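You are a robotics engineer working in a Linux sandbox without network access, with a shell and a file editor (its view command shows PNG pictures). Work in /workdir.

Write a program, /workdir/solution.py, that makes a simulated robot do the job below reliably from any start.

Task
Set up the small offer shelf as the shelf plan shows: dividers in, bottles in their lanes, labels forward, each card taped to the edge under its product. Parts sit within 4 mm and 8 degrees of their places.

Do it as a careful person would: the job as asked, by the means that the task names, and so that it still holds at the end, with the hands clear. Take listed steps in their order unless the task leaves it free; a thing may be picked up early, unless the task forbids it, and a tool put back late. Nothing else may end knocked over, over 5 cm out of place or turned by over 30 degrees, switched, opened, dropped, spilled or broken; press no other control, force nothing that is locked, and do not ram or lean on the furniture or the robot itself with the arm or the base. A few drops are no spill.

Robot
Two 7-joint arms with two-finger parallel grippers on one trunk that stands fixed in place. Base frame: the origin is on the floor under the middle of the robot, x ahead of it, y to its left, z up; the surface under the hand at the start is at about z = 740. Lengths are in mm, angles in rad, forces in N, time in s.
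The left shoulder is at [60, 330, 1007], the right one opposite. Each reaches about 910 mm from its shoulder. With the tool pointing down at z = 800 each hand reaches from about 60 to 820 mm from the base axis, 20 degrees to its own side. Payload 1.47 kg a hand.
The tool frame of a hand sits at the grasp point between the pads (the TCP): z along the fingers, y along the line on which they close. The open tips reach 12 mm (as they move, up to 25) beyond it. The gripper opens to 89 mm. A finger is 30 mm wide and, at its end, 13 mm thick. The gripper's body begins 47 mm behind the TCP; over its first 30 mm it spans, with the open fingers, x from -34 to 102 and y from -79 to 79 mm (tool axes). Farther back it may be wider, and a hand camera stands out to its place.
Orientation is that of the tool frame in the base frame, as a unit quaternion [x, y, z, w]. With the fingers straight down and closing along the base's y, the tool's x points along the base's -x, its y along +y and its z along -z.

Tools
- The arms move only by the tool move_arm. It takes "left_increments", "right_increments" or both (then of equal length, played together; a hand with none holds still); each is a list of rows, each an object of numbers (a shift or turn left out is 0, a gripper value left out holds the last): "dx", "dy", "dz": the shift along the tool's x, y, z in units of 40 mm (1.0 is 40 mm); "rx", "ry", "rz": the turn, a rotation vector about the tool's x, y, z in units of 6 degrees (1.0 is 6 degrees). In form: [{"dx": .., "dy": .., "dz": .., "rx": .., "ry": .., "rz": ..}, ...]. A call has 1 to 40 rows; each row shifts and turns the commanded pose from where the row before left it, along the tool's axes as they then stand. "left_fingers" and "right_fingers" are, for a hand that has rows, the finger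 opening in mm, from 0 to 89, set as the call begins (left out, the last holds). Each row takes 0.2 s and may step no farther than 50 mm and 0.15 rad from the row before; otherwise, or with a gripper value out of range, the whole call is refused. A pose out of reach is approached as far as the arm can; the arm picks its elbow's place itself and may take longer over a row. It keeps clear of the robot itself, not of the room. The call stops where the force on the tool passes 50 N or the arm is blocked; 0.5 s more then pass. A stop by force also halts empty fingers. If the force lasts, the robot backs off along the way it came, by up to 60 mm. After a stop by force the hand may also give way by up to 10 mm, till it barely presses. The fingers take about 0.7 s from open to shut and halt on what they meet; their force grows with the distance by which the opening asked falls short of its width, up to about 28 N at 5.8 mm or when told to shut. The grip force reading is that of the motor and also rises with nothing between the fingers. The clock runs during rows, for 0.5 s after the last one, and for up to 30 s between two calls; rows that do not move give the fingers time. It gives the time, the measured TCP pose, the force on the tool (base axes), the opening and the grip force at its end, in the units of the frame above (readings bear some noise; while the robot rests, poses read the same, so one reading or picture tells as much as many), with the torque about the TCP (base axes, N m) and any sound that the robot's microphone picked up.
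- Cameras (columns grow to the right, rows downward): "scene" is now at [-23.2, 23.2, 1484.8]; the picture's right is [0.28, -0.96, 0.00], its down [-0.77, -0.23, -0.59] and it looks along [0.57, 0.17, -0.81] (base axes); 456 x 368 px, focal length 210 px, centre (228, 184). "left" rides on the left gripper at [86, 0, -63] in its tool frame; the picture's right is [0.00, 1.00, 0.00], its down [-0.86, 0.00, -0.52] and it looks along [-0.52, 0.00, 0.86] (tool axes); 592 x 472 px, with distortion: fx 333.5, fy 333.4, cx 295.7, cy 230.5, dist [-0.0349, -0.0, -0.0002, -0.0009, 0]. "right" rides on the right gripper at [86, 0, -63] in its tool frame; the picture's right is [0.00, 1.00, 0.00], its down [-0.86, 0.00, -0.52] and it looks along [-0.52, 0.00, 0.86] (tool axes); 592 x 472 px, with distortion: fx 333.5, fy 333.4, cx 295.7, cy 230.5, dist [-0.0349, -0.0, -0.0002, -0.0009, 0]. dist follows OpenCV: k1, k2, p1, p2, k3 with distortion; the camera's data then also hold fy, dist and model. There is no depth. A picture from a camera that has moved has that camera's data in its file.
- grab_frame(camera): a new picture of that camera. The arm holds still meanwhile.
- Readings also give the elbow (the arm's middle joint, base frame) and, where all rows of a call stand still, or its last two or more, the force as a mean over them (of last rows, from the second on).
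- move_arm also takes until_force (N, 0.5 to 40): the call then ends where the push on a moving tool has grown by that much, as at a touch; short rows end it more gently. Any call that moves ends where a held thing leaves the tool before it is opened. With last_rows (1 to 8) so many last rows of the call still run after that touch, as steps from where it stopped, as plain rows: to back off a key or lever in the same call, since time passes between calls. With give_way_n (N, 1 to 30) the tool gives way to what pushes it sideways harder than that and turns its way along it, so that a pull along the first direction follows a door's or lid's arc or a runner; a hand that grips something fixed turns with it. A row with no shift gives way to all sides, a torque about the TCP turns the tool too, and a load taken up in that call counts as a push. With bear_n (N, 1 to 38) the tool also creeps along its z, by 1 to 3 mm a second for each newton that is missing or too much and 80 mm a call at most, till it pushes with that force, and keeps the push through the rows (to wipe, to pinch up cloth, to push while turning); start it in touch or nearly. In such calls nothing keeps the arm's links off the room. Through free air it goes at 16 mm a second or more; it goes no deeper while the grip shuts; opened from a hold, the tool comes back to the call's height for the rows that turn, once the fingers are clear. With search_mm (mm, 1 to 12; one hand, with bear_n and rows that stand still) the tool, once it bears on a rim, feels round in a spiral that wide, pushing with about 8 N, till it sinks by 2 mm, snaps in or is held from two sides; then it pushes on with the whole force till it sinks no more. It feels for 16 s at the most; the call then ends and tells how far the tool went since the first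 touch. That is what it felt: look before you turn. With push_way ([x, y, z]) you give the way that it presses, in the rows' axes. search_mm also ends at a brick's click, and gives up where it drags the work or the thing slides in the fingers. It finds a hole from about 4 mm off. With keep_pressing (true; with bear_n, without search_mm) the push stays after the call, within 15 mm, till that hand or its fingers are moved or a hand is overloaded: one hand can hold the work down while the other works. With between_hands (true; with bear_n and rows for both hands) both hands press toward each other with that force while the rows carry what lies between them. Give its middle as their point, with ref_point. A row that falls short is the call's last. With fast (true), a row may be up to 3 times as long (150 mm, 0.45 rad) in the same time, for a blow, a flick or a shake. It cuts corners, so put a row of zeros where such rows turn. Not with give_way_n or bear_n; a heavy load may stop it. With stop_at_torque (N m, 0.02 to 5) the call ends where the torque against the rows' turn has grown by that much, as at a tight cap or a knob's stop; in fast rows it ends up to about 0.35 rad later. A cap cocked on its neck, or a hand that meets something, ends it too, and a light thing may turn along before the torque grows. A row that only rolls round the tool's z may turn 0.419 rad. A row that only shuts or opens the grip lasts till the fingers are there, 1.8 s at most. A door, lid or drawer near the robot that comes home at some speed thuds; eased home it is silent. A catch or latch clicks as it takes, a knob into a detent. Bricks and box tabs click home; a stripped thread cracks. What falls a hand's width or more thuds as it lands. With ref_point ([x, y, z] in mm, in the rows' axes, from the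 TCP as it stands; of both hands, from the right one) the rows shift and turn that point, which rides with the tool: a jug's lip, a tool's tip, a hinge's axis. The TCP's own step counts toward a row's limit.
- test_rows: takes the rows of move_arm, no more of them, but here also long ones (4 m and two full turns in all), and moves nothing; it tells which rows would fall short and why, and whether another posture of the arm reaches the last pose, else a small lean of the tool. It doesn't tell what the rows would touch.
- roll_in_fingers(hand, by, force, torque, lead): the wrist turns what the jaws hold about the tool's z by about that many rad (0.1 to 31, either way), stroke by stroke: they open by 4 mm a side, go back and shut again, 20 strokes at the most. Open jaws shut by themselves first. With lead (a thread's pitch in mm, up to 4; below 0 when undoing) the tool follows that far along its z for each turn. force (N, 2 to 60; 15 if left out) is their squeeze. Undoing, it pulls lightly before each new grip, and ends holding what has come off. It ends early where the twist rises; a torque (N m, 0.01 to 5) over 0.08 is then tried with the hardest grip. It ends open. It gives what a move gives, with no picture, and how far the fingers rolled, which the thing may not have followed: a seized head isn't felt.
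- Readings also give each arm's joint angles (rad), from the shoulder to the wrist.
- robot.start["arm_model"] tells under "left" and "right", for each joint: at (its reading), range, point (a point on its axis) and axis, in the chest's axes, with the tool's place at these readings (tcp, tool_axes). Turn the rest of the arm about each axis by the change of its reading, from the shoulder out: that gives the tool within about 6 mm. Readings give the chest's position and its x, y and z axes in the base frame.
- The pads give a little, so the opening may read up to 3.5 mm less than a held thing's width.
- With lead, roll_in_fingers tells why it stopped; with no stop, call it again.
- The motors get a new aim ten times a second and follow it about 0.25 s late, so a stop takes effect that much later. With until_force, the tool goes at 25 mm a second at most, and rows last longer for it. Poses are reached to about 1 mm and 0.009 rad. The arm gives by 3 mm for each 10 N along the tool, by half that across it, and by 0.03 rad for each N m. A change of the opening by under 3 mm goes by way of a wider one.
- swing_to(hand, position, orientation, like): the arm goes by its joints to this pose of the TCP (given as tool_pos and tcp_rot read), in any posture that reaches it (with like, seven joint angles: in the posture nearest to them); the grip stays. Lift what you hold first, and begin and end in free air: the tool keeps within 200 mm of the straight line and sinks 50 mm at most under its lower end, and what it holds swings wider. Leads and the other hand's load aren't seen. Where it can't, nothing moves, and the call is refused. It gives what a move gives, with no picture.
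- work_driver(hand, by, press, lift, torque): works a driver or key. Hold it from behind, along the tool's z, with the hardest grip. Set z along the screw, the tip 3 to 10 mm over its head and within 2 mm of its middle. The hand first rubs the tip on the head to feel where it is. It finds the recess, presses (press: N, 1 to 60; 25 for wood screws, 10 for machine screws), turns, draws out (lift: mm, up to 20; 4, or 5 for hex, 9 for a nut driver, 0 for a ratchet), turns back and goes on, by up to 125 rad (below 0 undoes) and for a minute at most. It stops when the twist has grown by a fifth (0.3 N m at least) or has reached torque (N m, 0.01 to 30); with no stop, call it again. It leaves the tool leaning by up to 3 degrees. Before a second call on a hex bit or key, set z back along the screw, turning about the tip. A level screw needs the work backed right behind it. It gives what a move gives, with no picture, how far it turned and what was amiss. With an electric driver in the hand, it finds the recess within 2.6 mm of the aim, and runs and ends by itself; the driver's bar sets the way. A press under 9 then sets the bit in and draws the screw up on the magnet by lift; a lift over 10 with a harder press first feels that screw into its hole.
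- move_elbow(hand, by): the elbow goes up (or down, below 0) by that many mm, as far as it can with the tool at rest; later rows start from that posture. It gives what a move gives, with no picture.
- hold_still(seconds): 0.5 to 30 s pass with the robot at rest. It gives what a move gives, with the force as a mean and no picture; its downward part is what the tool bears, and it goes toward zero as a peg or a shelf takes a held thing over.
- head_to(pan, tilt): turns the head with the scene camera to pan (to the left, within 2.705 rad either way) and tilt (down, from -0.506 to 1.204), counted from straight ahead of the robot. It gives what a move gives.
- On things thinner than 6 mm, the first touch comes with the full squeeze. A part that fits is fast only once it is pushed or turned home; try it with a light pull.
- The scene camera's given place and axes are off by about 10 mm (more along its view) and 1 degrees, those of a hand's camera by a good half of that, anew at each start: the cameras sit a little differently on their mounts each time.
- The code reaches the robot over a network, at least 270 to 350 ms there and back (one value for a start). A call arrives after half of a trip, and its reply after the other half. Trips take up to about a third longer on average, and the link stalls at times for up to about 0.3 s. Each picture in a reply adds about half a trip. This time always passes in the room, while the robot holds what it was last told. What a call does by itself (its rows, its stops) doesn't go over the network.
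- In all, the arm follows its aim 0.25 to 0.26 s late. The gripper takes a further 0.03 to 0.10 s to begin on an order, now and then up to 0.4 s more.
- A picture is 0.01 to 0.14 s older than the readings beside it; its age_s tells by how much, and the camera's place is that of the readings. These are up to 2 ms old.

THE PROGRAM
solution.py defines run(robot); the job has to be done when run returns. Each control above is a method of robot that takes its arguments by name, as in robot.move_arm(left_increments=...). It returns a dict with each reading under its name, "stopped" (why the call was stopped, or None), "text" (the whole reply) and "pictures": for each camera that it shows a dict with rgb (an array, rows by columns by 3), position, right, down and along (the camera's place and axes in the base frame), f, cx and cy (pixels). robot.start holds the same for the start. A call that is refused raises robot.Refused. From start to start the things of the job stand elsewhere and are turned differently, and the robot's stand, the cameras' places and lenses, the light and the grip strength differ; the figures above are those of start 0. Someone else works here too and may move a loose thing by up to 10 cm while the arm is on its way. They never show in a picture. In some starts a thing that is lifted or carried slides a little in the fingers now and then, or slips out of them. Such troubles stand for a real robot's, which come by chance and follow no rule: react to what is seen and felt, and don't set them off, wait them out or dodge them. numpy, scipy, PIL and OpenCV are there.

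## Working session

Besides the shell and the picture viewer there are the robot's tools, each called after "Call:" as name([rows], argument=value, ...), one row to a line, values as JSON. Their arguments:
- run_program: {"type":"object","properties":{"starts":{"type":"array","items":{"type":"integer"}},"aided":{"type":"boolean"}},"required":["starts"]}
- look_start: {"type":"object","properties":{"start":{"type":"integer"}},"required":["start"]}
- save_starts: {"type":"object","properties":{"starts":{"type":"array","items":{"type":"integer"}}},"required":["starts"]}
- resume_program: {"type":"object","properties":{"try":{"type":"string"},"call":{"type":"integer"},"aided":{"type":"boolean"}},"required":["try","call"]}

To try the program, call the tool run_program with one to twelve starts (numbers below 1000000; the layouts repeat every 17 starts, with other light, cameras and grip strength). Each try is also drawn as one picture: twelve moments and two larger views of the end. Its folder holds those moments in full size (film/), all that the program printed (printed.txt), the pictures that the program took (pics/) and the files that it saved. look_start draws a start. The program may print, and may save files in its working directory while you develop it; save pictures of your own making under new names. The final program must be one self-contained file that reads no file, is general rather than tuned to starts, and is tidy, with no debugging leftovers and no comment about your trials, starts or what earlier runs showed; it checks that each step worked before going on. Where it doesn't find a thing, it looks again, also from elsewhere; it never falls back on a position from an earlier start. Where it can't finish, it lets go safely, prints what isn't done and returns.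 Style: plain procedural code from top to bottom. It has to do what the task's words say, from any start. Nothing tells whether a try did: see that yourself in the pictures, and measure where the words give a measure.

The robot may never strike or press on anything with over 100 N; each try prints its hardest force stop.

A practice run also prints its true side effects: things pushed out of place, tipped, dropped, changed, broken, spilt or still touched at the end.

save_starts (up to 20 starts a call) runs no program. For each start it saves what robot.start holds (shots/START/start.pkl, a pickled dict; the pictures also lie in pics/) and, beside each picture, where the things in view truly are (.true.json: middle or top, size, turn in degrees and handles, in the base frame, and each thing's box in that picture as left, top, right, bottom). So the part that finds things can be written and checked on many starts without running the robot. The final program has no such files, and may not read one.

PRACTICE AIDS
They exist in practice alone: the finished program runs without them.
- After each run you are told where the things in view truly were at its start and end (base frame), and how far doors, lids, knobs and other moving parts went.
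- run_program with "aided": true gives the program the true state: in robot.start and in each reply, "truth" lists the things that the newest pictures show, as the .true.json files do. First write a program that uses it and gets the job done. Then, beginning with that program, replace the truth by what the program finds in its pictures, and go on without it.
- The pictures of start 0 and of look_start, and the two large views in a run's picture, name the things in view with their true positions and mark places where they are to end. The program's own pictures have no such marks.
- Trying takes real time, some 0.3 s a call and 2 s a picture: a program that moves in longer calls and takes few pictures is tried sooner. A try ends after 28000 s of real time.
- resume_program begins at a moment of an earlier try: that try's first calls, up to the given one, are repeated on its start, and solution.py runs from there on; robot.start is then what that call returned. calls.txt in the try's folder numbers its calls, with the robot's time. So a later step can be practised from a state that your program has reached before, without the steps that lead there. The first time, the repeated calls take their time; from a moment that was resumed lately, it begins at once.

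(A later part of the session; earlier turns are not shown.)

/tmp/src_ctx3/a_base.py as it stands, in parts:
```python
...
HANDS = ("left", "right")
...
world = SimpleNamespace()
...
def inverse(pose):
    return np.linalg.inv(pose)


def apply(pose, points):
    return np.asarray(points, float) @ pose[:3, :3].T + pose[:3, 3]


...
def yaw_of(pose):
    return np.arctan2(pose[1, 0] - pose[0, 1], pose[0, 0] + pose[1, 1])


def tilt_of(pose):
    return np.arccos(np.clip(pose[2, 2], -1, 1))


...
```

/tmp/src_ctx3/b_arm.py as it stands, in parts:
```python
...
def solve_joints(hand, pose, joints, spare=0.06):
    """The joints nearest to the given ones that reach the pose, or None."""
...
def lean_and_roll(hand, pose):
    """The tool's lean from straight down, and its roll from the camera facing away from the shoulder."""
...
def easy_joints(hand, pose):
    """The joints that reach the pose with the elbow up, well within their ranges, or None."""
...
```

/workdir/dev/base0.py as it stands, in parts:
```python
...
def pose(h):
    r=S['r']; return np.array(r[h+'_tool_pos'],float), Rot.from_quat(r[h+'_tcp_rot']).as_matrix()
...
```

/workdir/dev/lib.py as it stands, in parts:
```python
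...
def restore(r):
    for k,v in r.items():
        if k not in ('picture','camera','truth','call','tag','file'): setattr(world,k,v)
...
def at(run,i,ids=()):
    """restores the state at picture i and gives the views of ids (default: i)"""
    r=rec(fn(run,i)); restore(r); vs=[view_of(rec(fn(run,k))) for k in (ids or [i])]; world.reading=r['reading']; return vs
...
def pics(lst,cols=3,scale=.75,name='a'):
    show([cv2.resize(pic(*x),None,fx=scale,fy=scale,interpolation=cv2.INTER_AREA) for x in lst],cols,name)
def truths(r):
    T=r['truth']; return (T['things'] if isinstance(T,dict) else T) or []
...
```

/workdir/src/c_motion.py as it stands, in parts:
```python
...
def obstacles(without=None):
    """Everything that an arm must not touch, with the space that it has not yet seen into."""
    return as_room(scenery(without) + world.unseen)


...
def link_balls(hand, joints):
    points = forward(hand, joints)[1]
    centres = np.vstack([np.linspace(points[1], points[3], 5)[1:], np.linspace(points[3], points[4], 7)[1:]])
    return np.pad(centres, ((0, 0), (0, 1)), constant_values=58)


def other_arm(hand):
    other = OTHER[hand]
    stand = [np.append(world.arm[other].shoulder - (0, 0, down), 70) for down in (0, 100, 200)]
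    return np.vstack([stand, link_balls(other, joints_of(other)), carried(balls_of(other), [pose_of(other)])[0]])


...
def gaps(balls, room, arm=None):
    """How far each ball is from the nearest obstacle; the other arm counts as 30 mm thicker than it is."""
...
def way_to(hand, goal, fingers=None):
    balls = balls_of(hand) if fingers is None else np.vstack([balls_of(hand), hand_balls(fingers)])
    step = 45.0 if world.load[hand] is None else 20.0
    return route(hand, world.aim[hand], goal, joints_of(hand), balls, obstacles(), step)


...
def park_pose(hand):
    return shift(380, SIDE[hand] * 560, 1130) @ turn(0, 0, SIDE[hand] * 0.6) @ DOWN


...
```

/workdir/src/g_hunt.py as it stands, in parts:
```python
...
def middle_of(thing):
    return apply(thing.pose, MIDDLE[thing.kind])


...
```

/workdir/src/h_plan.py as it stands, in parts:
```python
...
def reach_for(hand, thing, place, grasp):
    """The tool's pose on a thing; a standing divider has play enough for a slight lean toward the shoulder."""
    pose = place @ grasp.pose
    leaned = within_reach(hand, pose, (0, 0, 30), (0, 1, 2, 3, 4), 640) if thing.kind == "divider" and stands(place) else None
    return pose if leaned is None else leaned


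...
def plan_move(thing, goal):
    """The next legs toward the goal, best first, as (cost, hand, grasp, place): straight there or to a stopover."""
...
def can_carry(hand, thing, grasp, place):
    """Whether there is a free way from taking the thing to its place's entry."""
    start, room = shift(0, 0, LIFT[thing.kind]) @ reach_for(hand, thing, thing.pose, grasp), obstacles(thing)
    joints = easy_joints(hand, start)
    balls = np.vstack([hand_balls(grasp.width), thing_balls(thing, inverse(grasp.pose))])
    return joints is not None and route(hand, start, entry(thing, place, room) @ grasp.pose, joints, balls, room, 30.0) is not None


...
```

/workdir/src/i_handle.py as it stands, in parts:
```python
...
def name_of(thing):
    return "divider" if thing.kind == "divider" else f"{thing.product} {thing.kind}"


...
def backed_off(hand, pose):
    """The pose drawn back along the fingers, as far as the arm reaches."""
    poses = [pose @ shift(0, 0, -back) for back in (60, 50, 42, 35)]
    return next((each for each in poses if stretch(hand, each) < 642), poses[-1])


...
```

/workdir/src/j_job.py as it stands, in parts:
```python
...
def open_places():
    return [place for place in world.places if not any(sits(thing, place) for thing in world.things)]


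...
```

```bash
cd /workdir && grep -n "MOVE\|load\|confirm\|TROUBLE\|locate" runs/021_start8/moves.txt | sed -n 60,135p | cut -c1-170
```

```text
319:## TROUBLE the bottle does not come to stand in its place
323:## v72 load bath cleaner bottle 0.77 [134] [165] d [ 2.64 -7.97  0.87] [-2.93 -0.77  0.97] mid [561.62 -59.3  948.94]
329:## v73 load bath cleaner bottle 0.76 [132] [164] d [-0.11 -0.57 -0.01] [-0.24  0.03  0.32] mid [565.02 -54.93 921.17]
333:## v74 confirm bath cleaner bottle 0.77 [129] [157] d [-0.23  0.66  0.07] [ 0.04 -0.03  0.01] mid [564.72 -55.09 920.26]
334:## MOVE bath cleaner bottle [44.74 53.51  0.07] -> [121. -54.   0.]
337:## v75 confirm bath cleaner bottle 0.82 [125 128] [158 142] d [-0.01 -0.49  0.41] [0.01 0.02 0.74] mid [564.73 -55.59 920.67]
340:## v76 confirm bath cleaner bottle 0.77 [125 133 107] [158 142 164] d [ 0.03 -0.14  0.23] [0.02 0.02 0.04] mid [564.78 -55.74 920.9 ]
348:## v77 load bath cleaner bottle 0.86 [139] [151] d [0.13 0.08 0.63] [-0.11  0.1  -0.1 ] mid [ 560.04 -162.41  948.63]
354:## v78 load bath cleaner bottle 0.84 [102] [111] d [-0.97  0.03 -0.06] [ 0.03  0.26 -0.54] mid [ 640.73 -162.43  921.27]
358:## v79 confirm bath cleaner bottle 0.79 [116] [136] d [ 0.87 -0.71  0.09] [-0.01 -0.01  1.32] mid [ 641.09 -163.08  920.28]
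359:## MOVE toilet gel bottle [ -59.08  224.16 -104.25] -> [ 121. -162.    0.]
363:## v80 confirm toilet gel bottle 0.79 [ 84  47 129] [ 98  72 148] d [ 0.19 -0.32  0.08] [-0.06 -0.    0.45] mid [460.78 115.47 816.02]
367:## v81 confirm toilet gel bottle 0.78 [ 39 130 116] [ 73 149 132] d [-0.2  -0.19  0.2 ] [-0.02 -0.04 -0.21] mid [460.71 115.76 816.22]
378:## v82 load toilet gel bottle 0.69 [102] [137] d [-2.15  0.05 -0.16] [ 0.    0.48 -1.02] mid [ 557.7  -270.55  948.66]
384:## v83 load toilet gel bottle 0.82 [100] [112] d [2.07 0.52 0.14] [ 0.17 -0.77  1.24] mid [ 641.18 -268.84  921.28]
390:## v84 load toilet gel bottle 0.81 [100] [114] d [-0.35 -0.18 -0.25] [-0.08  0.14  0.06] mid [ 640.68 -271.25  921.25]
394:## v85 confirm toilet gel bottle 0.77 [102] [123] d [-0.31 -0.19  0.08] [-0.   -0.04 -0.43] mid [ 639.97 -271.59  920.27]
395:## MOVE toilet gel bottle [ 173.34  327.98 -104.27] -> [  77. -162.    0.]
400:## v86 confirm toilet gel bottle 0.84 [ 55  54 116] [ 59  70 128] d [ 0.01  0.33 -0.2 ] [ 0.05 -0.03  0.26] mid [693.41 219.62 815.73]
404:## v87 confirm toilet gel bottle 0.77 [ 55 121  60] [ 71 128  96] d [-0.    0.23 -0.05] [ 0.03 -0.07  0.64] mid [693.29 219.8  815.68]
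414:## v88 load toilet gel bottle 0.76 [56] [64] d [ 0.56  2.59 -1.61] [ 1.04 -0.18 -4.5 ] mid [ 560.56 -268.89  947.46]
421:## v89 load toilet gel bottle 0.71 [51] [62] d [ 4.11  0.18 -0.27] [-0.17 -1.7   0.87] mid [ 599.55 -269.64  921.05]
425:## v90 confirm toilet gel bottle 0.71 [76] [97] d [-1.24  0.3   0.09] [ 0.03  0.02 -0.35] mid [ 596.47 -269.67  920.29]
426:## MOVE bath cleaner bottle [ 324.92  278.36 -104.31] -> [ 77. -54.   0.]
430:## v91 confirm bath cleaner bottle 0.85 [ 67  23 138] [ 86  28 143] d [-0.43 -0.02 -0.14] [0.03 0.01 0.62] mid [844.85 170.11 815.74]
433:## v92 confirm bath cleaner bottle 0.86 [ 22 133  94] [ 27 143 108] d [-0.02  0.05 -0.07] [-0.06 -0.08  0.27] mid [844.95 170.27 815.67]
443:## v93 load bath cleaner bottle 0.77 [53] [59] d [1.6  0.33 1.09] [ 0.1  -0.35  0.39] mid [ 563.62 -161.97  945.95]
449:## v94 load bath cleaner bottle 0.75 [52] [59] d [-0.45 -4.85  1.02] [-1.85  0.28 -0.64] mid [ 596.71 -164.31  921.74]
453:## v95 confirm bath cleaner bottle 0.81 [94] [106] d [-0.38 -0.32  0.11] [0.05 0.04 0.54] mid [ 596.57 -161.79  920.3 ]
454:## MOVE surface cleaner bottle [-118.65  359.25 -104.2 ] -> [121.  54.   0.]
457:## v96 confirm surface cleaner bottle 0.66 [47 94] [ 68 136] d [-0.32 -0.88  0.06] [-0.07  0.04  4.04] mid [401.66 251.62 816.05]
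461:## v97 confirm surface cleaner bottle 0.67 [ 46 104  71] [ 68 134 117] d [-0.71  0.22 -0.18] [-0.02  0.03 -4.2 ] mid [400.95 251.71 815.87]
470:## v98 load surface cleaner bottle 0.74 [103] [130] d [-0.44 -0.12 -0.67] [-0.19  0.02  4.17] mid [560.62 -56.36 946.3 ]
476:## v99 load surface cleaner bottle 0.84 [94] [102] d [ 1.59 -0.96 -0.58] [-0.34 -0.73  1.72] mid [642.13 -54.31 921.01]
480:## v100 confirm surface cleaner bottle 0.78 [87] [101] d [-1.08  0.81  0.15] [-0.02 -0.06 -0.95] mid [641.71 -53.73 920.34]
481:## MOVE surface cleaner bottle [ 200.96  407.89 -104.25] -> [77. 54.  0.]
485:## v101 confirm surface cleaner bottle 0.85 [ 52  83 131] [ 64  93 147] d [-0.06  0.25 -0.11] [ 0.02  0.01 -0.31] mid [720.96 299.13 815.83]
488:## v102 confirm surface cleaner bottle 0.79 [ 82 130  73] [ 92 146 115] d [ 0.07  0.07 -0.14] [-0.03  0.15  0.17] mid [720.74 299.32 815.69]
497:## v103 load surface cleaner bottle 0.73 [102] [130] d [ 0.39 -0.84 -0.11] [-0.26 -0.1  -0.92] mid [558.32 -53.89 945.86]
505:## v104 load surface cleaner bottle 0.72 [43] [50] d [ 1.65 -1.36 -0.16] [-0.48 -0.75  1.07] mid [597.08 -54.88 920.51]
509:## v105 confirm surface cleaner bottle 0.86 [85] [89] d [ 0.3  -0.25  0.04] [-0.04 -0.03 -0.03] mid [596.74 -54.4  920.23]
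510:## MOVE floor wash bottle [  56.97  371.02 -104.17] -> [121. 162.   0.]
513:## v106 confirm floor wash bottle 0.80 [53 62 89] [ 69  66 109] d [ 0.05 -0.71 -0.19] [-0.16 -0.02  1.18] mid [577.62 262.52 815.84]
517:## v107 confirm floor wash bottle 0.73 [ 50  79 116] [ 66 109 152] d [-0.98  0.22 -0.08] [-0.04  0.08  1.77] mid [577.39 261.64 815.75]
521:## v108 confirm floor wash bottle 0.80 [ 93 117  89] [109 142 112] d [-0.41 -0.14 -0.05] [-0.06  0.   -3.71] mid [577.3  262.04 815.7 ]
530:## v109 load floor wash bottle 0.81 [121] [139] d [-1.35 -0.66  0.81] [-0.19  0.15 -0.21] mid [560.95  54.57 948.9 ]
536:## v110 load floor wash bottle 0.81 [92] [104] d [ 0.07 -1.15 -0.61] [-0.46  0.01  2.7 ] mid [640.98  52.84 920.9 ]
540:## v111 confirm floor wash bottle 0.83 [89] [97] d [0.18 1.36 0.12] [-0.01 -0.03 -0.46] mid [641.14  53.8  920.31]
541:## MOVE floor wash bottle [  79.34  301.66 -104.11] -> [ 77. 162.   0.]
544:## v112 confirm floor wash bottle 0.85 [ 65  62 129] [ 78  73 139] d [ 0.02  0.53 -0.02] [ 0.04  0.01 -0.36] mid [599.47 192.61 816.06]
547:## v113 confirm floor wash bottle 0.83 [ 61 126 122] [ 73 141 149] d [-0.27 -0.24 -0.18] [0.14 0.05 0.25] mid [599.69 193.03 815.88]
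555:## v114 load floor wash bottle 0.75 [122] [153] d [-0.19 -2.11 -0.05] [-0.57 -0.24 -1.36] mid [559.72  53.54 947.34]
561:## v115 load floor wash bottle 0.72 [116] [152] d [0.24 0.31 0.37] [ 0.2  -0.14 -0.09] mid [595.92  52.46 921.11]
565:## v116 confirm floor wash bottle 0.67 [106] [148] d [0.02 0.   0.07] [-0.09 -0.05  0.25] mid [595.86  52.6  920.26]
566:## MOVE surface cleaner card [-20.86 106.62 -34.08] -> [-0.8 54.   6.8]
569:## v117 confirm surface cleaner card 0.92 [97 94 96] [101 101 101] d [-0.47 -0.1   0.12] [ 0.01 -0.4  -0.04] mid [500.68  -2.19 778.27]
570:## TROUBLE no way is found to move the surface cleaner card
571:## MOVE toilet gel card [-36.23  -4.18 -34.25] -> [  -0.8 -162.     6.8]
575:## v118 confirm toilet gel card 0.77 [82 79 81] [101 101 101] d [ 0.33  0.07 -0.09] [ 0.01 -0.19 -0.35] mid [ 485.95 -112.89  777.93]
578:## v119 confirm toilet gel card 0.78 [80 80 53] [101 101  62] d [-0.35 -0.06  0.24] [-0.   -0.05 -0.11] mid [ 485.61 -112.9   778.16]
592:## v122 load toilet gel card 0.88 [56 88] [56 97] d [-0.97  0.35 -0.08] [-0.25 -0.03  0.03] mid [ 503.57 -270.88  904.5 ]
597:## v124 load toilet gel card 0.83 [56 96] [ 56 117] d [ 0.03 -0.74 -0.37] [ 0.39 -0.24 -0.05] mid [ 512.51 -270.98  832.73]
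602:## v126 load toilet gel card 0.81 [52 94] [ 53 117] d [-0.09  0.15  0.35] [-0.1  -0.1  -0.18] mid [ 512.53 -270.83  823.09]
613:## v128 confirm toilet gel card 0.75 [69 94] [ 82 126] d [ 0.43 -0.16 -0.47] [ 0.26  0.36 -0.13] mid [ 518.91 -270.36  818.92]
624:## MOVE floor wash card [ -50.92 -115.13  -34.2 ] -> [ -0.8 162.    6.8]
625:## TROUBLE the left hand finds no free way
628:## TROUBLE the left hand finds no free way
631:## TROUBLE the left hand finds no free way
634:## MOVE bath cleaner card [ -65.15 -226.21  -34.27] -> [ -0.8 -54.    6.8]
635:## TROUBLE the left hand finds no free way
638:## TROUBLE the left hand finds no free way
641:## TROUBLE the left hand finds no free way
644:## MOVE surface cleaner card [-21.35 106.58 -33.99] -> [-0.8 54.   6.8]
645:## TROUBLE the left hand finds no free way
648:## TROUBLE the left hand finds no free way
651:## TROUBLE the left hand finds no free way
```

```bash
cd /workdir && export OMP_NUM_THREADS=1 OPENBLAS_NUM_THREADS=1 && cat > dev/t2.py <<'EOF'
exec(open('dev/lib.py').read())
for i in (116,128):
    v,=at('021_start8',i)
    print(i,np.degrees(yaw_of(world.shelf)))
    for t in truths(v.rec): print('  ',t['name'],apply(inverse(world.shelf),t['centre']),t['yaw'],t['tilt'],t['size'])
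pics([('021_start8',i) for i in (116,117,127,128)],2,1)
EOF
python3 dev/t2.py; sed -n 605,660p runs/021_start8/moves.txt | cut -c1-200
```

```text
116 -0.02818286436713317
   shelf divider [81.   0.6 15.8] -90.0 0 [5.0, 111.0, 55.0]
   shelf divider [  80.1 -110.4   15.8] -90.0 8 [5.0, 111.0, 55.0]
   shelf divider [ 80.  108.6  15.8] 90.0 0 [5.0, 111.0, 55.0]
   shelf divider [  78.1 -215.4   15.8] -90.0 0 [5.0, 111.0, 55.0]
   shelf divider [ 77.9 216.6  15.8] -90.0 0 [5.0, 111.0, 55.0]
   small floor wash bottle [121.9 162.6  76.8] -90.0 0 [54.0, 36.0, 153.0]
   small floor wash bottle [ 75.9 162.6  76.8] -89.0 0 [54.0, 36.0, 153.0]
   small surface cleaner bottle [77.  54.6 76.8] -89.0 0 [54.0, 37.0, 153.0]
   small surface cleaner bottle [123.   54.6  76.8] -90.0 0 [54.0, 37.0, 153.0]
   small bath cleaner bottle [ 77.  -53.4  76.8] -90.0 0 [54.0, 37.0, 153.0]
   small bath cleaner bottle [122.  -54.4  76.8] -89.0 0 [54.0, 37.0, 153.0]
   small toilet gel bottle [ 121.1 -162.4   76.8] -91.0 0 [54.0, 36.0, 153.0]
   small toilet gel bottle [  77.1 -161.4   76.8] -95.0 0 [54.0, 36.0, 153.0]
   floor wash card [ -48.9 -114.5  -66.2] -98.0 91 [90.0, 64.0, 1.0]
   surface cleaner card [-18.  107.5 -66.2] -98.0 91 [90.0, 64.0, 1.0]
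   bath cleaner card [ -63.9 -225.5  -66.2] -98.0 91 [90.0, 64.0, 1.0]
128 -0.02818286436713317
   shelf divider [81.   0.6 15.8] -90.0 0 [5.0, 111.0, 55.0]
   shelf divider [  80.1 -110.4   15.8] -90.0 8 [5.0, 111.0, 55.0]
   shelf divider [ 80.  108.6  15.8] 90.0 0 [5.0, 111.0, 55.0]
   shelf divider [  78.1 -215.4   15.8] -90.0 0 [5.0, 111.0, 55.0]
   shelf divider [ 77.9 216.6  15.8] -90.0 0 [5.0, 111.0, 55.0]
   small floor wash bottle [121.9 162.6  76.8] -90.0 0 [54.0, 36.0, 153.0]
   small floor wash bottle [ 75.9 162.6  76.8] -89.0 0 [54.0, 36.0, 153.0]
   small surface cleaner bottle [77.  54.6 76.8] -89.0 0 [54.0, 37.0, 153.0]
   small surface cleaner bottle [123.   54.6  76.8] -90.0 0 [54.0, 37.0, 153.0]
   small bath cleaner bottle [ 77.  -53.4  76.8] -90.0 0 [54.0, 37.0, 153.0]
   small bath cleaner bottle [122.  -54.4  76.8] -89.0 0 [54.0, 37.0, 153.0]
   small toilet gel bottle [ 121.1 -162.4   76.8] -91.0 0 [54.0, 36.0, 153.0]
   small toilet gel bottle [  77.1 -161.4   76.8] -96.0 0 [54.0, 36.0, 153.0]
   floor wash card [ -49.9 -115.5  -66.2] -98.0 91 [90.0, 64.0, 1.0]
   surface cleaner card [-20.  106.5 -66.2] -98.0 91 [90.0, 64.0, 1.0]
   bath cleaner card [ -64.9 -226.5  -66.2] -98.0 92 [90.0, 64.0, 1.0]
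468 move_arm t=1210.4 r 6 [ 520.2 -270.1  871.9] w 0.8 F [-3.9, -0.5, 2.2] q [0.4, 0.1, -0.3, 2.2, 0.0, 0.8, -1.5]  
## press [-3.9, -0.5, 2.2] -0.01
469 move_arm t=1212.0 r 4 [ 520.1 -270.1  871.9] w 0.8 F [-2.8, 0.1, 1.5] q [0.4, 0.1, -0.3, 2.2, 0.0, 0.8, -1.5]  
470 move_arm t=1213.5 r 2 [ 520.9 -270.   871.8] w 12.8 F [0.1, -0.2, 0.1] q [0.4, 0.1, -0.3, 2.2, 0.0, 0.8, -1.5]  
471 move_arm t=1216.0 r 8 [ 521.  -269.1  932.2] w 12.8 F [-0.3, 0.7, -0.3] q [0.4, 0.0, -0.3, 2.1, 0.0, 1.0, -1.4]  
472 move_arm t=1217.5 r 2 [ 521.  -269.1  932.1] w 0.0 F [0.3, -0.2, -0.6] q [0.4, 0.0, -0.3, 2.1, 0.0, 1.0, -1.4]  
473 pic v127 right ['watch', 'set_down', 'deliver']
474 pic v128 left ['watch', 'set_down', 'deliver']
## v128 confirm toilet gel card 0.75 [69 94] [ 82 126] d [ 0.43 -0.16 -0.47] [ 0.26  0.36 -0.13] mid [ 518.91 -270.36  818.92]
475 move_arm t=1223.8 r 20 [ 379.2 -558.7 1131.6] w 0.0 F [0.0, 0.5, 0.6] q [-0.1, -0.3, -0.4, 1.8, -0.1, 1.6, 0.1]  
476 move_arm t=1247.7 l 40 [ 459.5 -267.  1032.1] w 0.2 F [-1.0, 0.7, -0.1] q [-1.2, -1.1, 1.6, 1.3, 0.8, 1.0, 0.7]  
477 move_arm t=1250.0 l 7 [ 459.9 -270.1  868.2] w 0.2 F [-0.3, -0.2, -0.7] q [-1.3, -1.3, 1.8, 1.3, 0.8, 1.0, 0.8]  
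478 move_arm t=1252.1 l 6 [ 481.  -270.2  838.4] w 0.2 F [-0.5, -0.5, -0.1] q [-1.4, -1.4, 1.9, 1.2, 0.9, 0.9, 0.8]  
479 move_arm t=1255.1 l 18 [ 493.2 -270.5  838.6] w 0.2 F [-2.0, 0.8, -0.1] q [-1.4, -1.4, 1.9, 1.2, 0.9, 0.9, 0.8] stopped in row 10 (left hand): the force on the tool changed by as much as was asked
480 move_arm t=1256.6 l 3 [ 481.4 -269.9  839.4] w 0.2 F [0.9, -0.1, -0.8] q [-1.4, -1.4, 1.9, 1.2, 0.9, 0.9, 0.8]  
481 move_arm t=1258.8 l 5 [ 481.6 -269.9  838.7] w 45.5 F [0.1, -0.4, 0.6] q [-1.4, -1.4, 1.9, 1.2, 0.9, 0.9, 0.8]  
482 move_arm t=1261.7 l 18 [ 493.6 -270.7  839.5] w 45.5 F [-1.6, -1.1, -0.5] q [-1.4, -1.4, 1.9, 1.2, 0.9, 0.9, 0.8] stopped in row 10 (left hand): the force on the tool changed by as much as was ask
483 move_arm t=1263.2 l 3 [ 481.1 -270.   838.5] w 45.5 F [0.3, -0.1, 0.3] q [-1.4, -1.4, 1.9, 1.2, 0.9, 0.9, 0.8]  
484 move_arm t=1265.3 l 6 [ 442.6 -269.4  897.6] w 45.5 F [-0.5, 0.3, 0.2] q [-1.3, -1.3, 1.8, 1.3, 0.8, 1.0, 0.8]  
## MOVE floor wash card [ -50.92 -115.13  -34.2 ] -> [ -0.8 162.    6.8]
## TROUBLE the left hand finds no free way
485 move_arm t=1283.7 l 7 [ 409.1 -270.   946.8] w 45.5 F [0.9, 0.1, 0.1] q [-1.2, -1.2, 1.7, 1.3, 0.8, 1.1, 0.8]  
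486 move_arm t=1286.0 l 7 [ 409.  -269.6 1044.5] w 45.5 F [0.1, -0.2, 0.5] q [-1.3, -1.1, 1.7, 1.1, 0.7, 1.3, 0.8]  
## TROUBLE the left hand finds no free way
487 move_arm t=1303.8 l 7 [ 375.7 -269.1 1094.3] w 45.5 F [-0.1, -0.7, 0.4] q [-1.2, -1.0, 1.6, 1.0, 0.7, 1.4, 0.8]  
488 move_arm t=1305.3 l 3 [ 375.7 -269.1 1094.2] w 45.5 F [-0.1, -0.3, 0.3] q [-1.2, -1.0, 1.6, 1.0, 0.7, 1.4, 0.8]  
## TROUBLE the left hand finds no free way
489 move_arm t=1321.9 l 7 [ 341.8 -269.  1144.3] w 45.5 F [0.2, -0.6, 0.1] q [-1.3, -1.0, 1.6, 0.8, 0.6, 1.6, 0.9]  
490 move_arm t=1323.4 l 3 [ 341.6 -269.1 1144.2] w 45.5 F [-0.1, -0.5, -0.3] q [-1.3, -1.0, 1.6, 0.8, 0.6, 1.6, 0.9]  
## MOVE bath cleaner card [ -65.15 -226.21  -34.27] -> [ -0.8 -54.    6.8]
## TROUBLE the left hand finds no free way
491 move_arm t=1338.8 l 5 [ 322.7 -269.7 1172.4] w 45.5 F [0.0, 0.0, -0.7] q [-1.4, -1.0, 1.7, 0.6, 0.6, 1.7, 0.9]  
492 move_arm t=1340.3 l 3 [ 322.8 -269.6 1172.4] w 45.5 F [0.1, -0.7, 0.2] q [-1.4, -1.0, 1.7, 0.6, 0.6, 1.7, 0.9]  
## TROUBLE the left hand finds no free way
493 move_arm t=1353.2 l 5 [ 315.4 -268.1 1182.9] w 45.5 F [0.0, 0.1, -0.1] q [-1.5, -1.0, 1.7, 0.4, 0.6, 1.8, 1.0]  ['left hand out of reach, approached as far as the arm can: row 2 (row 2: the arm is
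494 move_arm t=1354.7 l 3 [ 315.3 -268.  1183. ] w 45.5 F [-1.1, -0.1, 0.4] q [-1.5, -1.0, 1.7, 0.4, 0.6, 1.8, 1.0]  
## TROUBLE the left hand finds no free way
495 move_arm t=1363.2 l 5 [ 314.2 -267.7 1184.1] w 45.5 F [1.1, 0.3, -0.4] q [-1.5, -1.0, 1.7, 0.4, 0.6, 1.8, 1.0]  ['left hand out of reach, approached as far as the arm can: row 1 (row 1: the arm is
496 move_arm t=1364.7 l 3 [ 314.4 -267.5 1184. ] w 45.5 F [-0.3, -0.5, 0.0] q [-1.5, -1.0, 1.7, 0.4, 0.6, 1.8, 1.0]  
## MOVE surface cleaner card [-21.35 106.58 -33.99] -> [-0.8 54.   6.8]
## TROUBLE the left hand finds no free way
497 move_arm t=1395.8 l 5 [ 313.1 -266.6 1185.5] w 45.5 F [1.1, -0.8, 0.8] q [-1.5, -0.9, 1.8, 0.4, 0.5, 1.8, 1.0]  ['left hand out of reach, approached as far as the arm can: row 1 (row 1: the arm is
498 move_arm t=1397.3 l 3 [ 312.8 -266.8 1185.5] w 45.5 F [0.1, 0.7, 0.3] q [-1.5, -0.9, 1.8, 0.4, 0.5, 1.8, 1.0]  
## TROUBLE the left hand finds no free way
499 move_arm t=1428.4 l 5 [ 311.1 -266.2 1187. ] w 45.5 F [-0.3, 0.6, 0.5] q [-1.5, -0.9, 1.8, 0.4, 0.5, 1.8, 1.0]  ['left hand out of reach, approached as far as the arm can: row 1 (row 1: the arm is
500 move_arm t=1429.9 l 3 [ 311.  -266.3 1187.2] w 45.5 F [-0.4, -0.1, -1.1] q [-1.5, -0.9, 1.8, 0.4, 0.5, 1.8, 1.0]  
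## TROUBLE the left hand finds no free way
501 move_arm t=1461.1 l 5 [ 309.3 -265.7 1188.3] w 45.5 F [0.5, 0.2, 0.5] q [-1.5, -0.9, 1.9, 0.4, 0.5, 1.8, 1.0]  ['left hand out of reach, approached as far as the arm can: row 1 (row 1: the arm is 
502 move_arm t=1462.6 l 3 [ 309.5 -265.7 1188.3] w 45.5 F [0.7, -0.1, -1.0] q [-1.5, -0.9, 1.9, 0.4, 0.5, 1.8, 1.0]  
## TROUBLE the left hand finds no free way
503 move_arm t=1493.7 l 5 [ 307.4 -264.8 1190.3] w 45.5 F [0.3, 1.4, 0.3] q [-1.5, -0.9, 1.9, 0.5, 0.5, 1.8, 1.0]  ['left hand out of reach, approached as far as the arm can: row 1 (row 1: the arm is 
504 move_arm t=1495.2 l 3 [ 307.6 -264.8 1190.3] w 45.5 F [-0.5, -0.2, -0.1] q [-1.5, -0.9, 1.9, 0.4, 0.5, 1.8, 1.0]  
505 move_arm t=1504.7 r 3 [ 379.4 -558.6 1131.6] w 0.0 F [0.0, -0.4, -0.2] q [-0.1, -0.3, -0.4, 1.8, -0.1, 1.6, 0.1]  
```

View /workdir/pics/a.png

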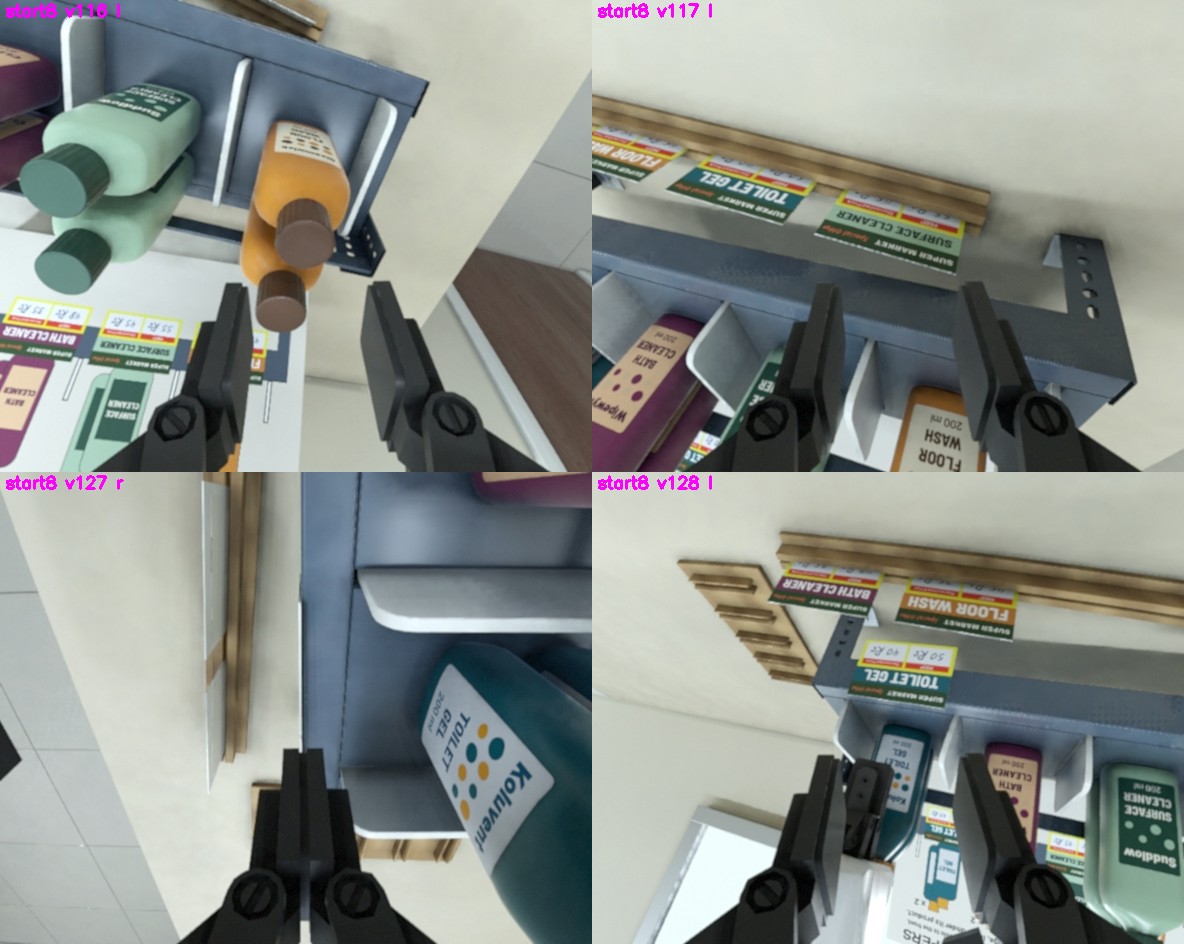

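```bash
cd /workdir && export OMP_NUM_THREADS=1 OPENBLAS_NUM_THREADS=1 && cat > dev/t_lean.py <<'EOF'
exec(open('dev/lib.py').read())
for run in sorted(glob.glob('runs/%s*'%sys.argv[1])):
    last={}
    for f in sorted(glob.glob(run+'/v*.pkl'))[16:]:
        r=pickle.load(open(f,'rb'))
        for t in truths(r):
            if 'divider' in t['name']:
                p=apply(inverse(r['shelf']),t['centre'])
                if abs(p[0]-78)<8 and 10<p[2]<20:
                    k=round(p[1]/108)
                    if abs(t['tilt']-last.get(k,0))>=2: print(run[5:],f[-8:-4],k,p,t['tilt'],r['tag'][1:4],r['focus'] and name_of(r['focus'])); last[k]=t['tilt']
EOF
python3 dev/t_lean.py 02; python3 dev/t_lean.py 019
```

```text
021_start8 v064 -1 [  79.1 -112.4   15.8] 16 ['watch', 'set_down', 'deliver'] bath cleaner bottle
021_start8 v065 -1 [  80.1 -111.4   16.8] 12 ['watch', 'stand_bottle', 'set_down'] bath cleaner bottle
021_start8 v066 -1 [  80.1 -110.4   15.8] 8 ['watch', 'stand_bottle', 'set_down'] bath cleaner bottle
021_start8 v068 -1 [  80.1 -111.4   15.8] 12 ['watch', 'set_down', 'deliver'] bath cleaner bottle
021_start8 v070 -1 [  80.1 -110.4   15.8] 8 ['watch', 'stand_bottle', 'set_down'] bath cleaner bottleTraceback (most recent call last):
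    m, n = a.shape[-2:]
    ^^^^
ValueError: not enough values to unpack (expected 2, got 0)

During handling of the above exception, another exception occurred:

Traceback (most recent call last):
  File "/workdir/dev/t_lean.py", line 8, in <module>
    p=apply(inverse(r['shelf']),t['centre'])
            ~~~~~~~^^^^^^^^^^^^
  File "<string>", line 57, in inverse
numpy.linalg.LinAlgError: 0-dimensional array given. Array must be at least two-dimensional
Traceback (most recent call last):
ValueError: not enough values to unpack (expected 2, got 0)

During handling of the above exception, another exception occurred:

Traceback (most recent call last):
  File "/workdir/dev/t_lean.py", line 8, in <module>
    p=apply(inverse(r['shelf']),t['centre'])
            ~~~~~~~^^^^^^^^^^^^
  File "<string>", line 57, in inverse
numpy.linalg.LinAlgError: 0-dimensional array given. Array must be at least two-dimensional
```

```bash
cd /workdir && export OMP_NUM_THREADS=1 OPENBLAS_NUM_THREADS=1 && sed -i 's/for t in truths(r):/for t in truths(r) if r["shelf"] is not None else []:/' dev/t_lean.py; python3 dev/t_lean.py 02 | grep -v start8; ls runs/021_start8/s*.pkl | head; cat > dev/t2.py <<'EOF'
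exec(open('dev/lib.py').read())
at('021_start8',128); restore(pickle.load(open('runs/021_start8/s484.pkl','rb')))
world.reading=dict(world.reading)
world.reading['left_joint angles']=easy=[-1.3, -1.3, 1.8, 1.3, 0.8, 1.0, 0.8]
q=solve_joints('left',world.aim['left'],np.array(easy)); print(q, world.arm['left'].limits)
world.reading['left_joint angles']=q
for h in HANDS:
    world.reading[h+'_tool_pos']=world.aim[h][:3,3]; world.reading[h+'_tcp_rot']=Rotation.from_matrix(world.aim[h][:3,:3]).as_quat()
world.reading['right_joint angles']=[-0.1, -0.3, -0.4, 1.8, -0.1, 1.6, 0.1]
print(gaps(link_balls('left',q),obstacles(),other_arm('left')), link_balls('left',q))
print(lean_and_roll('left',world.aim['left']), easy_joints('left',world.aim['left']))
t=time.time(); print(way_to('left',park_pose('left')) is not None,time.time()-t)
EOF
python3 dev/t2.py
```

```text
runs/021_start8/s185.pkl
runs/021_start8/s225.pkl
runs/021_start8/s244.pkl
runs/021_start8/s439.pkl
runs/021_start8/s484.pkl
runs/021_start8/s486.pkl
runs/021_start8/s488.pkl
runs/021_start8/s490.pkl
runs/021_start8/s492.pkl
runs/021_start8/s494.pkl
[-1.3 -1.3  1.8  1.3  0.8  1.   0.8] [[-3.1 -2.  -3.1 -0.1 -3.1 -1.7 -3.1]
 [ 3.1  2.1  3.1  3.2  3.1  3.1  3.1]]
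[141.7  69.9  -1.9 -58.  -22.2  16.6  58.6  86.5  76.4  80.7] [[  51.7  258.5 1026.3   58. ]
 [  43.4  187.1 1045.9   58. ]
 [  35.2  115.8 1065.4   58. ]
 [  26.9   44.5 1085.    58. ]
 [  65.8    0.8 1082.9   58. ]
 [ 104.6  -43.  1080.8   58. ]
 [ 143.5  -86.7 1078.7   58. ]
 [ 182.3 -130.5 1076.7   58. ]
 [ 221.2 -174.2 1074.6   58. ]
 [ 260.  -218.  1072.5   58. ]]
(array([ 0. , -0.6,  0. ]), np.float64(1.1425053289442832)) [ 1.2  0.8 -0.2  1.3 -0.5  0.9  1.4]
False 18.116151571273804
```

```bash
cd /workdir && export OMP_NUM_THREADS=1 OPENBLAS_NUM_THREADS=1 && cat >> dev/lib.py <<'EOF'
def state(run,call,v):
    """restores the state at a trouble, with the reading made from the aims"""
    at(run,v); s=pickle.load(open('runs/%s/s%03d.pkl'%(run,call),'rb')); restore(s); return s['focus']
def put(hand,pose):
    world.reading=dict(world.reading); world.aim[hand]=pose
    world.reading[hand+'_tool_pos']=pose[:3,3]; world.reading[hand+'_tcp_rot']=Rotation.from_matrix(pose[:3,:3]).as_quat(); world.reading[hand+'_joint angles']=easy_joints(hand,pose)
def goal_for(t):
    return next(p for p in open_places() if (p.kind,p.product)==(t.kind,t.product))
def try_plan(t,goal=None,n=10):
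    goal=goal_for(t).pose if goal is None else goal
    for h in HANDS: put(h,park_pose(h))
    t0=time.time(); legs=plan_move(t,goal); print(name_of(t),apply(inverse(world.shelf),middle_of(t)),'tilt',round(np.degrees(tilt_of(t.pose))),'legs',len(legs),'%.1fs'%(time.time()-t0))
    for c,hand,g,end in legs[:n]:
        start=backed_off(hand,reach_for(hand,t,t.pose,g)); t0=time.time()
        w=way_to(hand,start,g.width+g.play) is not None; cc=end is None or can_carry(hand,t,g,end)
        print('   %.2f'%c,hand,g.width,g.pose[:3,3],g.pose[:3,2].round(1),None if end is None else (apply(inverse(world.shelf),end[:3,3]),round(np.degrees(tilt_of(end)))),w,cc,'%.1fs'%(time.time()-t0))
        if w and cc: return legs
    return legs
EOF
cat > dev/t2.py <<'EOF'
exec(open('dev/lib.py').read())
for run,c,v in (('021_start8',439,117),('021_start3',345,97),('021_start13',174,54),('021_start13',210,65),('021_start13',396,109),('021_start4',250,78)):
    t=state(run,c,v); print(run,c,'shelf',world.shelf[:3,3],np.degrees(yaw_of(world.shelf)),'plan',apply(inverse(world.shelf),world.plan[:3,3])); try_plan(t,n=3)
EOF
python3 dev/t2.py
```

```text
021_start8 439 shelf [ 520.  -108.5  844.2] -0.02818286436713317 plan [258.   14.8   0. ]
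surface cleaner card [-19.4 106.3 -65.9] tilt 4 legs 0 0.0s
021_start3 345 shelf [421.1  91.8 843.7] 0.20171320825908168 plan [270.3 -71.4   0. ]
floor wash bottle [229.5 173.4 -86.6] tilt 91 legs 0 0.6s
021_start13 174 shelf [420.4  90.4 844.2] -0.16190756635851353 plan [277.9 -55.    0. ]
divider [ -23.6 -304.2  -88.7] tilt 98 legs 0 0.1s
021_start13 210 shelf [420.4  90.4 844.2] -0.16190756635851353 plan [277.9 -55.    0. ]
floor wash bottle [168.7 117.7 -28.1] tilt 0 legs 0 0.8s
021_start13 396 shelf [420.4  90.4 844.2] -0.16190756635851353 plan [277.9 -55.    0. ]
floor wash bottle [168.8 117.9 -28.1] tilt 0 legs 0 0.6s
021_start4 250 shelf [570.7  -9.2 844.4] -0.06699814028027547 plan [ 255.3 -127.     0. ]
bath cleaner bottle [-59.8 338.2 -28.5] tilt 0 legs 23 1.1s
   0.96 left 27 [ -6.5   0.  156.4] [ 0.5  0.  -0.9] (array([121., -54.,   0.]), 0) True True 0.9s
```

```bash
cd /workdir && export OMP_NUM_THREADS=1 OPENBLAS_NUM_THREADS=1 && cat > dev/t2.py <<'EOF'
exec(open('dev/lib.py').read())
pics([('021_start3',95),('021_start3',97),('021_start3',98),('021_start13',54),('021_start13',55),('021_start13',65)],3,.9)
EOF
python3 dev/t2.py
```

```text
(no output)
```

View /workdir/pics/a.png

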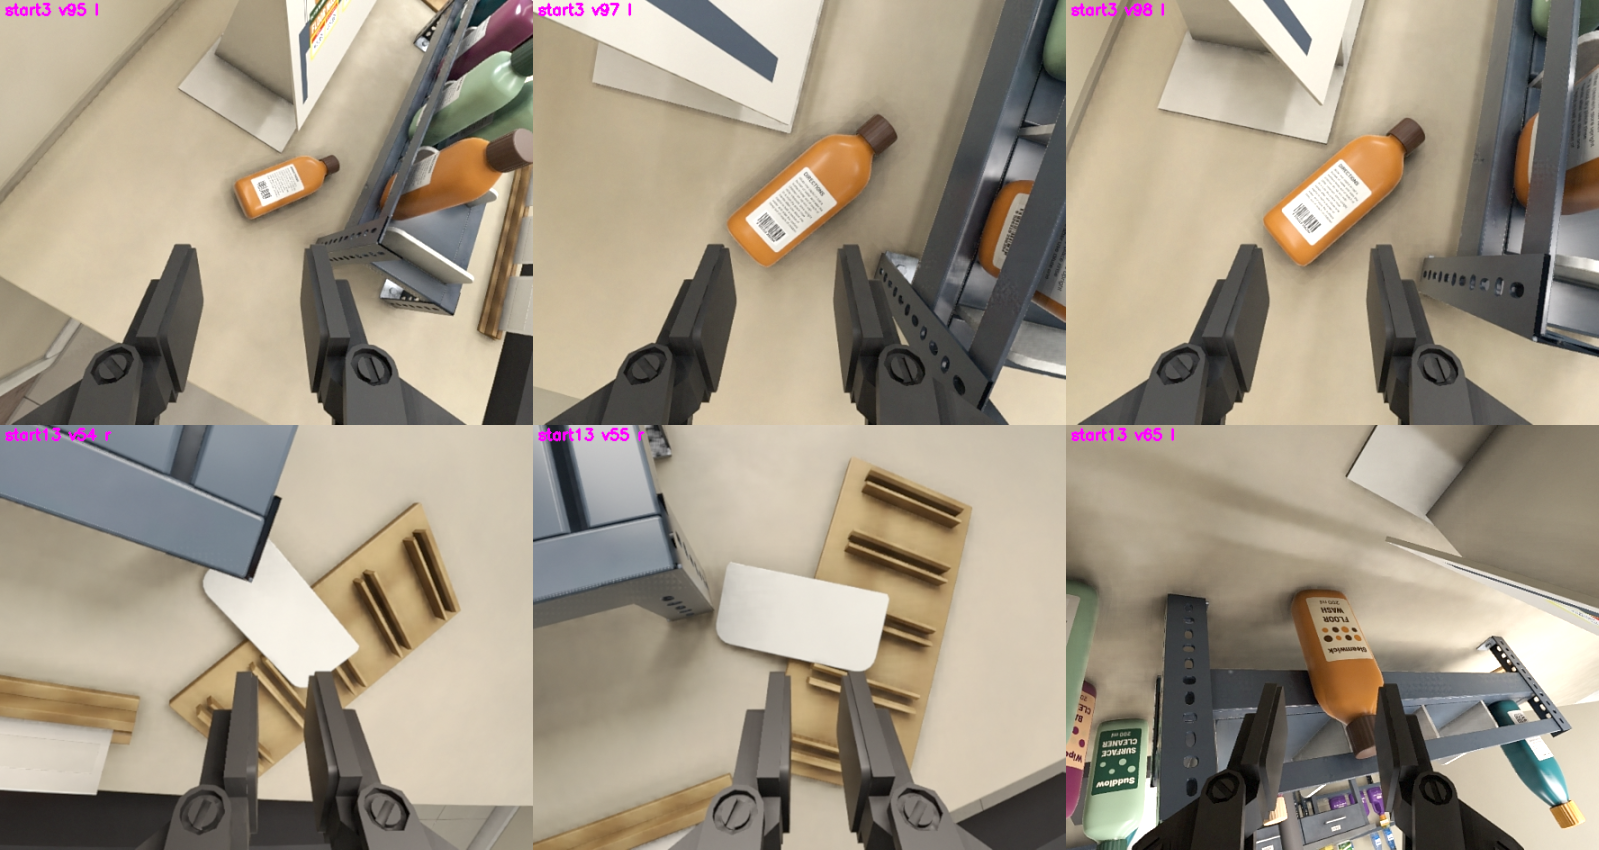

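```bash
cd /workdir && for r in runs/01[789]_* runs/02[01]_*; do [ -f $r/printed.txt ] && grep -A3 "left the tool\|not between" $r/printed.txt | grep "left the tool\|not between\|locate" | cut -c1-110 | sed "s|^|${r:5} |"; done; sed -n 1,200p runs/021_start13/moves.txt | grep -n "" | sed -n 75,110p | cut -c1-190
```

```text
021_start11 1083 s c335 v97: a move was stopped: stopped in row 7 (left hand): the held thing left the tool; the commanded
021_start11   v100 locate toilet gel bottle ([492.0, -69.0, 920.0], 0)
021_start13 237 s c56 v17: a move was stopped: stopped in row 11 (left hand): the held thing left the tool; the commanded 
021_start13   v20 locate divider ([395.0, -213.0, 757.0], 101)
021_start13   v20 locate divider ([333.0, -241.0, 775.0], 9)
021_start13 640 s c221 v67: the toilet gel bottle is not between the fingers
021_start13   v70 locate toilet gel bottle ([271.0, 367.0, 816.0], 0)
021_start13 865 s c311 v88: a move was stopped: stopped in row 7 (left hand): the held thing left the tool; the commanded 
021_start13   v91 locate surface cleaner bottle ([346.0, 365.0, 816.0], 0)
021_start2 427 s c160 v49: a move was stopped: stopped in row 8 (right hand): the held thing left the tool; the commanded
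021_start2   v52 locate divider ([465.0, -543.0, 775.0], 0)
021_start2 558 s c214 v62: a move was stopped: stopped in row 32 (right hand): the held thing left the tool; the commande
021_start2   v65 locate toilet gel bottle ([490.0, -120.0, 816.0], 0)
021_start3 877 s c334 v93: a move was stopped: stopped in row 13 (left hand): the held thing left the tool; the commanded
021_start3   v96 locate floor wash bottle ([650.0, 266.0, 756.0], 91)
021_start8 495 s c185 v58: a move was stopped: stopped in row 7 (left hand): the held thing left the tool; the commanded 
021_start8   v61 locate bath cleaner bottle ([700.0, 76.0, 816.0], 0)
75:## TROUBLE a move was stopped: stopped in row 11 (left hand): the held thing left the tool; the commanded pose is now the measured one
76:57 move_arm t=238.6 l 2 [ 418.2 -175.7  941.7] w 16.8 F [-0.1, 0.2, -0.3] q [0.4, 0.7, 0.7, 1.4, -0.4, 1.3, -0.7]  
77:58 move_arm t=240.8 l 7 [ 419.3 -175.6 1001.9] w 16.8 F [0.6, 1.4, 0.9] q [0.5, 0.6, 0.8, 1.2, -0.4, 1.4, -0.7]  
78:59 move_arm t=242.7 l 5 [ 418.9 -176.  1043.7] w 16.8 F [-0.2, 0.0, 0.0] q [0.5, 0.6, 0.7, 1.1, -0.4, 1.6, -0.8]  
79:60 move_arm t=248.2 l 23 [ 377.1  558.6 1132.3] w 16.8 F [-0.3, -0.5, 0.6] q [-0.6, -0.3, -0.0, 1.8, -0.0, 1.6, -0.0]  
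80:61 move_arm t=254.9 r 29 [ 316.5 -209.3 1001.3] w 88.7 F [0.2, -0.4, -0.2] q [0.3, -1.1, -0.1, 2.9, 0.4, 1.0, -2.1]  
81:62 pic v18 right ['look_from', 'look', 'look_round']
82:63 move_arm t=259.0 r 13 [ 431.4 -131.4 1065.8] w 88.7 F [-0.8, 0.4, 0.0] q [0.1, -0.3, 0.2, 2.1, 0.3, 1.2, -1.1]  
83:64 pic v19 right ['look_from', 'look', 'look_round']
84:65 move_arm t=263.3 r 14 [ 405.3 -274.3 1048. ] w 88.7 F [-0.7, 1.2, -0.5] q [-0.1, -0.8, -0.1, 2.6, 0.6, 1.0, -0.8]  
85:66 pic v20 right ['look_from', 'look', 'look_round']
86:## v20 review divider 0.91 [88 65 49] [93 68 52] d [ 0.23  0.61 -0.21] [0.   0.   0.05] mid [ 462.81 -323.43  775.27]
87:## v20 review divider 0.92 [95 61 36] [96 64 38] d [ 0.36  0.87 -0.05] [-0.    0.12  0.21] mid [ 420.4  -296.75  775.44]
88:## v20 review divider 0.24 [ 7 23 16] [74 33 75] d [-1.21 -0.76 -0.01] [ 0.   -0.14 -0.03] mid [ 335.06 -242.94  775.45]
89:## v20 review divider 0.90 [94 61 73] [98 66 78] d [-0.12 -0.42  0.01] [-0.    0.16  0.35] mid [ 293.65 -216.67  775.44]
90:## v20 review floor wash bottle 0.00 [0 0 0] [0 0 0] d [-0. -0.  0.] [ 0.  0. -0.] mid [661.41 442.28 815.98]
91:## v20 review surface cleaner bottle 0.00 [0 0 0] [0 0 0] d [0. 0. 0.] [ 0.  0. -0.] mid [559.96 410.46 816.09]
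92:## v20 review bath cleaner bottle 0.89 [  0   0 102] [  0   0 105] d [ 1.08  1.15 -0.03] [-0.01  0.01  0.13] mid [386.13 209.46 816.01]
93:## v20 review toilet gel bottle 0.00 [0 0 0] [0 0 0] d [0. 0. 0.] [-0.  0. -0.] mid [675.19 285.86 816.29]
94:## v20 review floor wash bottle 0.47 [9 0 0] [9 0 0] d [ 1.15 -0.86  0.  ] [-0.   -0.   -4.64] mid [591.17 206.62 815.99]
95:## v20 review surface cleaner bottle 0.39 [0 0 7] [0 0 8] d [ 1.35 -7.17  0.  ] [ 0.   -0.    5.39] mid [338.57 375.19 815.99]
96:## v20 review bath cleaner bottle 0.48 [ 0  0 10] [ 0  0 11] d [-1.45 -0.22  0.  ] [ 0.   -0.   -0.19] mid [440.3  416.02 816.08]
97:## v20 review toilet gel bottle 0.58 [ 0  0 14] [ 0  0 14] d [ 2.8  -1.53 -0.  ] [ 0.   0.  -6.9] mid [272.71 367.91 816.  ]
98:## v20 review floor wash card 0.86 [ 0 41 32] [ 0 43 32] d [0.33 0.43 0.02] [-0.   -0.09  0.07] mid [286.98  31.66 777.85]
99:## v20 review surface cleaner card 0.69 [ 0  0 24] [ 0  0 25] d [1.32 0.13 0.  ] [ 0.   -0.03 -0.47] mid [282.52 255.9  777.79]
100:## v20 review bath cleaner card 0.89 [33 37 32] [34 37 33] d [-0.35  0.77 -0.22] [ 0.   -0.47 -0.16] mid [289.03 -80.1  777.6 ]
101:## v20 review toilet gel card 0.74 [ 0  0 31] [ 0  0 32] d [ 2.   -0.98  0.  ] [ 0.    0.53 -0.58] mid [285.41 142.35 778.22]
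102:## locate v20 divider 0.90 0.90 ([394.9, -213.1, 756.7], 101)
103:## locate v20 divider 0.73 0.48 ([332.6, -241.2, 775.4], 9)
104:## MOVE divider [-125.3  -307.29  -41.3 ] -> [ 78. 216.  43.]
105:67 move_arm t=275.6 r 17 [ 379.  -559.7 1128.3] w 88.7 F [-0.4, -0.4, -0.6] q [-0.5, -0.3, -0.1, 1.8, -0.0, 1.6, -0.0]  
106:68 move_arm t=281.7 l 25 [ 291.9 -217.6  851. ] w 28.9 F [1.1, 0.6, 0.7] q [0.6, 0.7, 0.8, 1.6, -0.5, 1.1, -0.7]  
107:69 pic v21 left ['take', 'move_thing', 'move_thing']
108:## v21 confirm divider 0.92 [116] [116] d [ 0.07  0.02 -0.02] [ 0.  -0.3  0.2] mid [ 294.23 -216.51  775.41]
109:70 move_arm t=283.9 l 3 [ 291.8 -218.2  833.5] w 28.9 F [0.5, -0.2, -0.3] q [0.6, 0.7, 0.8, 1.6, -0.6, 1.0, -0.6]  
110:71 move_arm t=285.4 l 3 [ 294.6 -216.4  835.1] w 28.9 F [0.2, 0.2, -0.1] q [0.6, 0.7, 0.8, 1.6, -0.6, 1.0, -0.6]  
```

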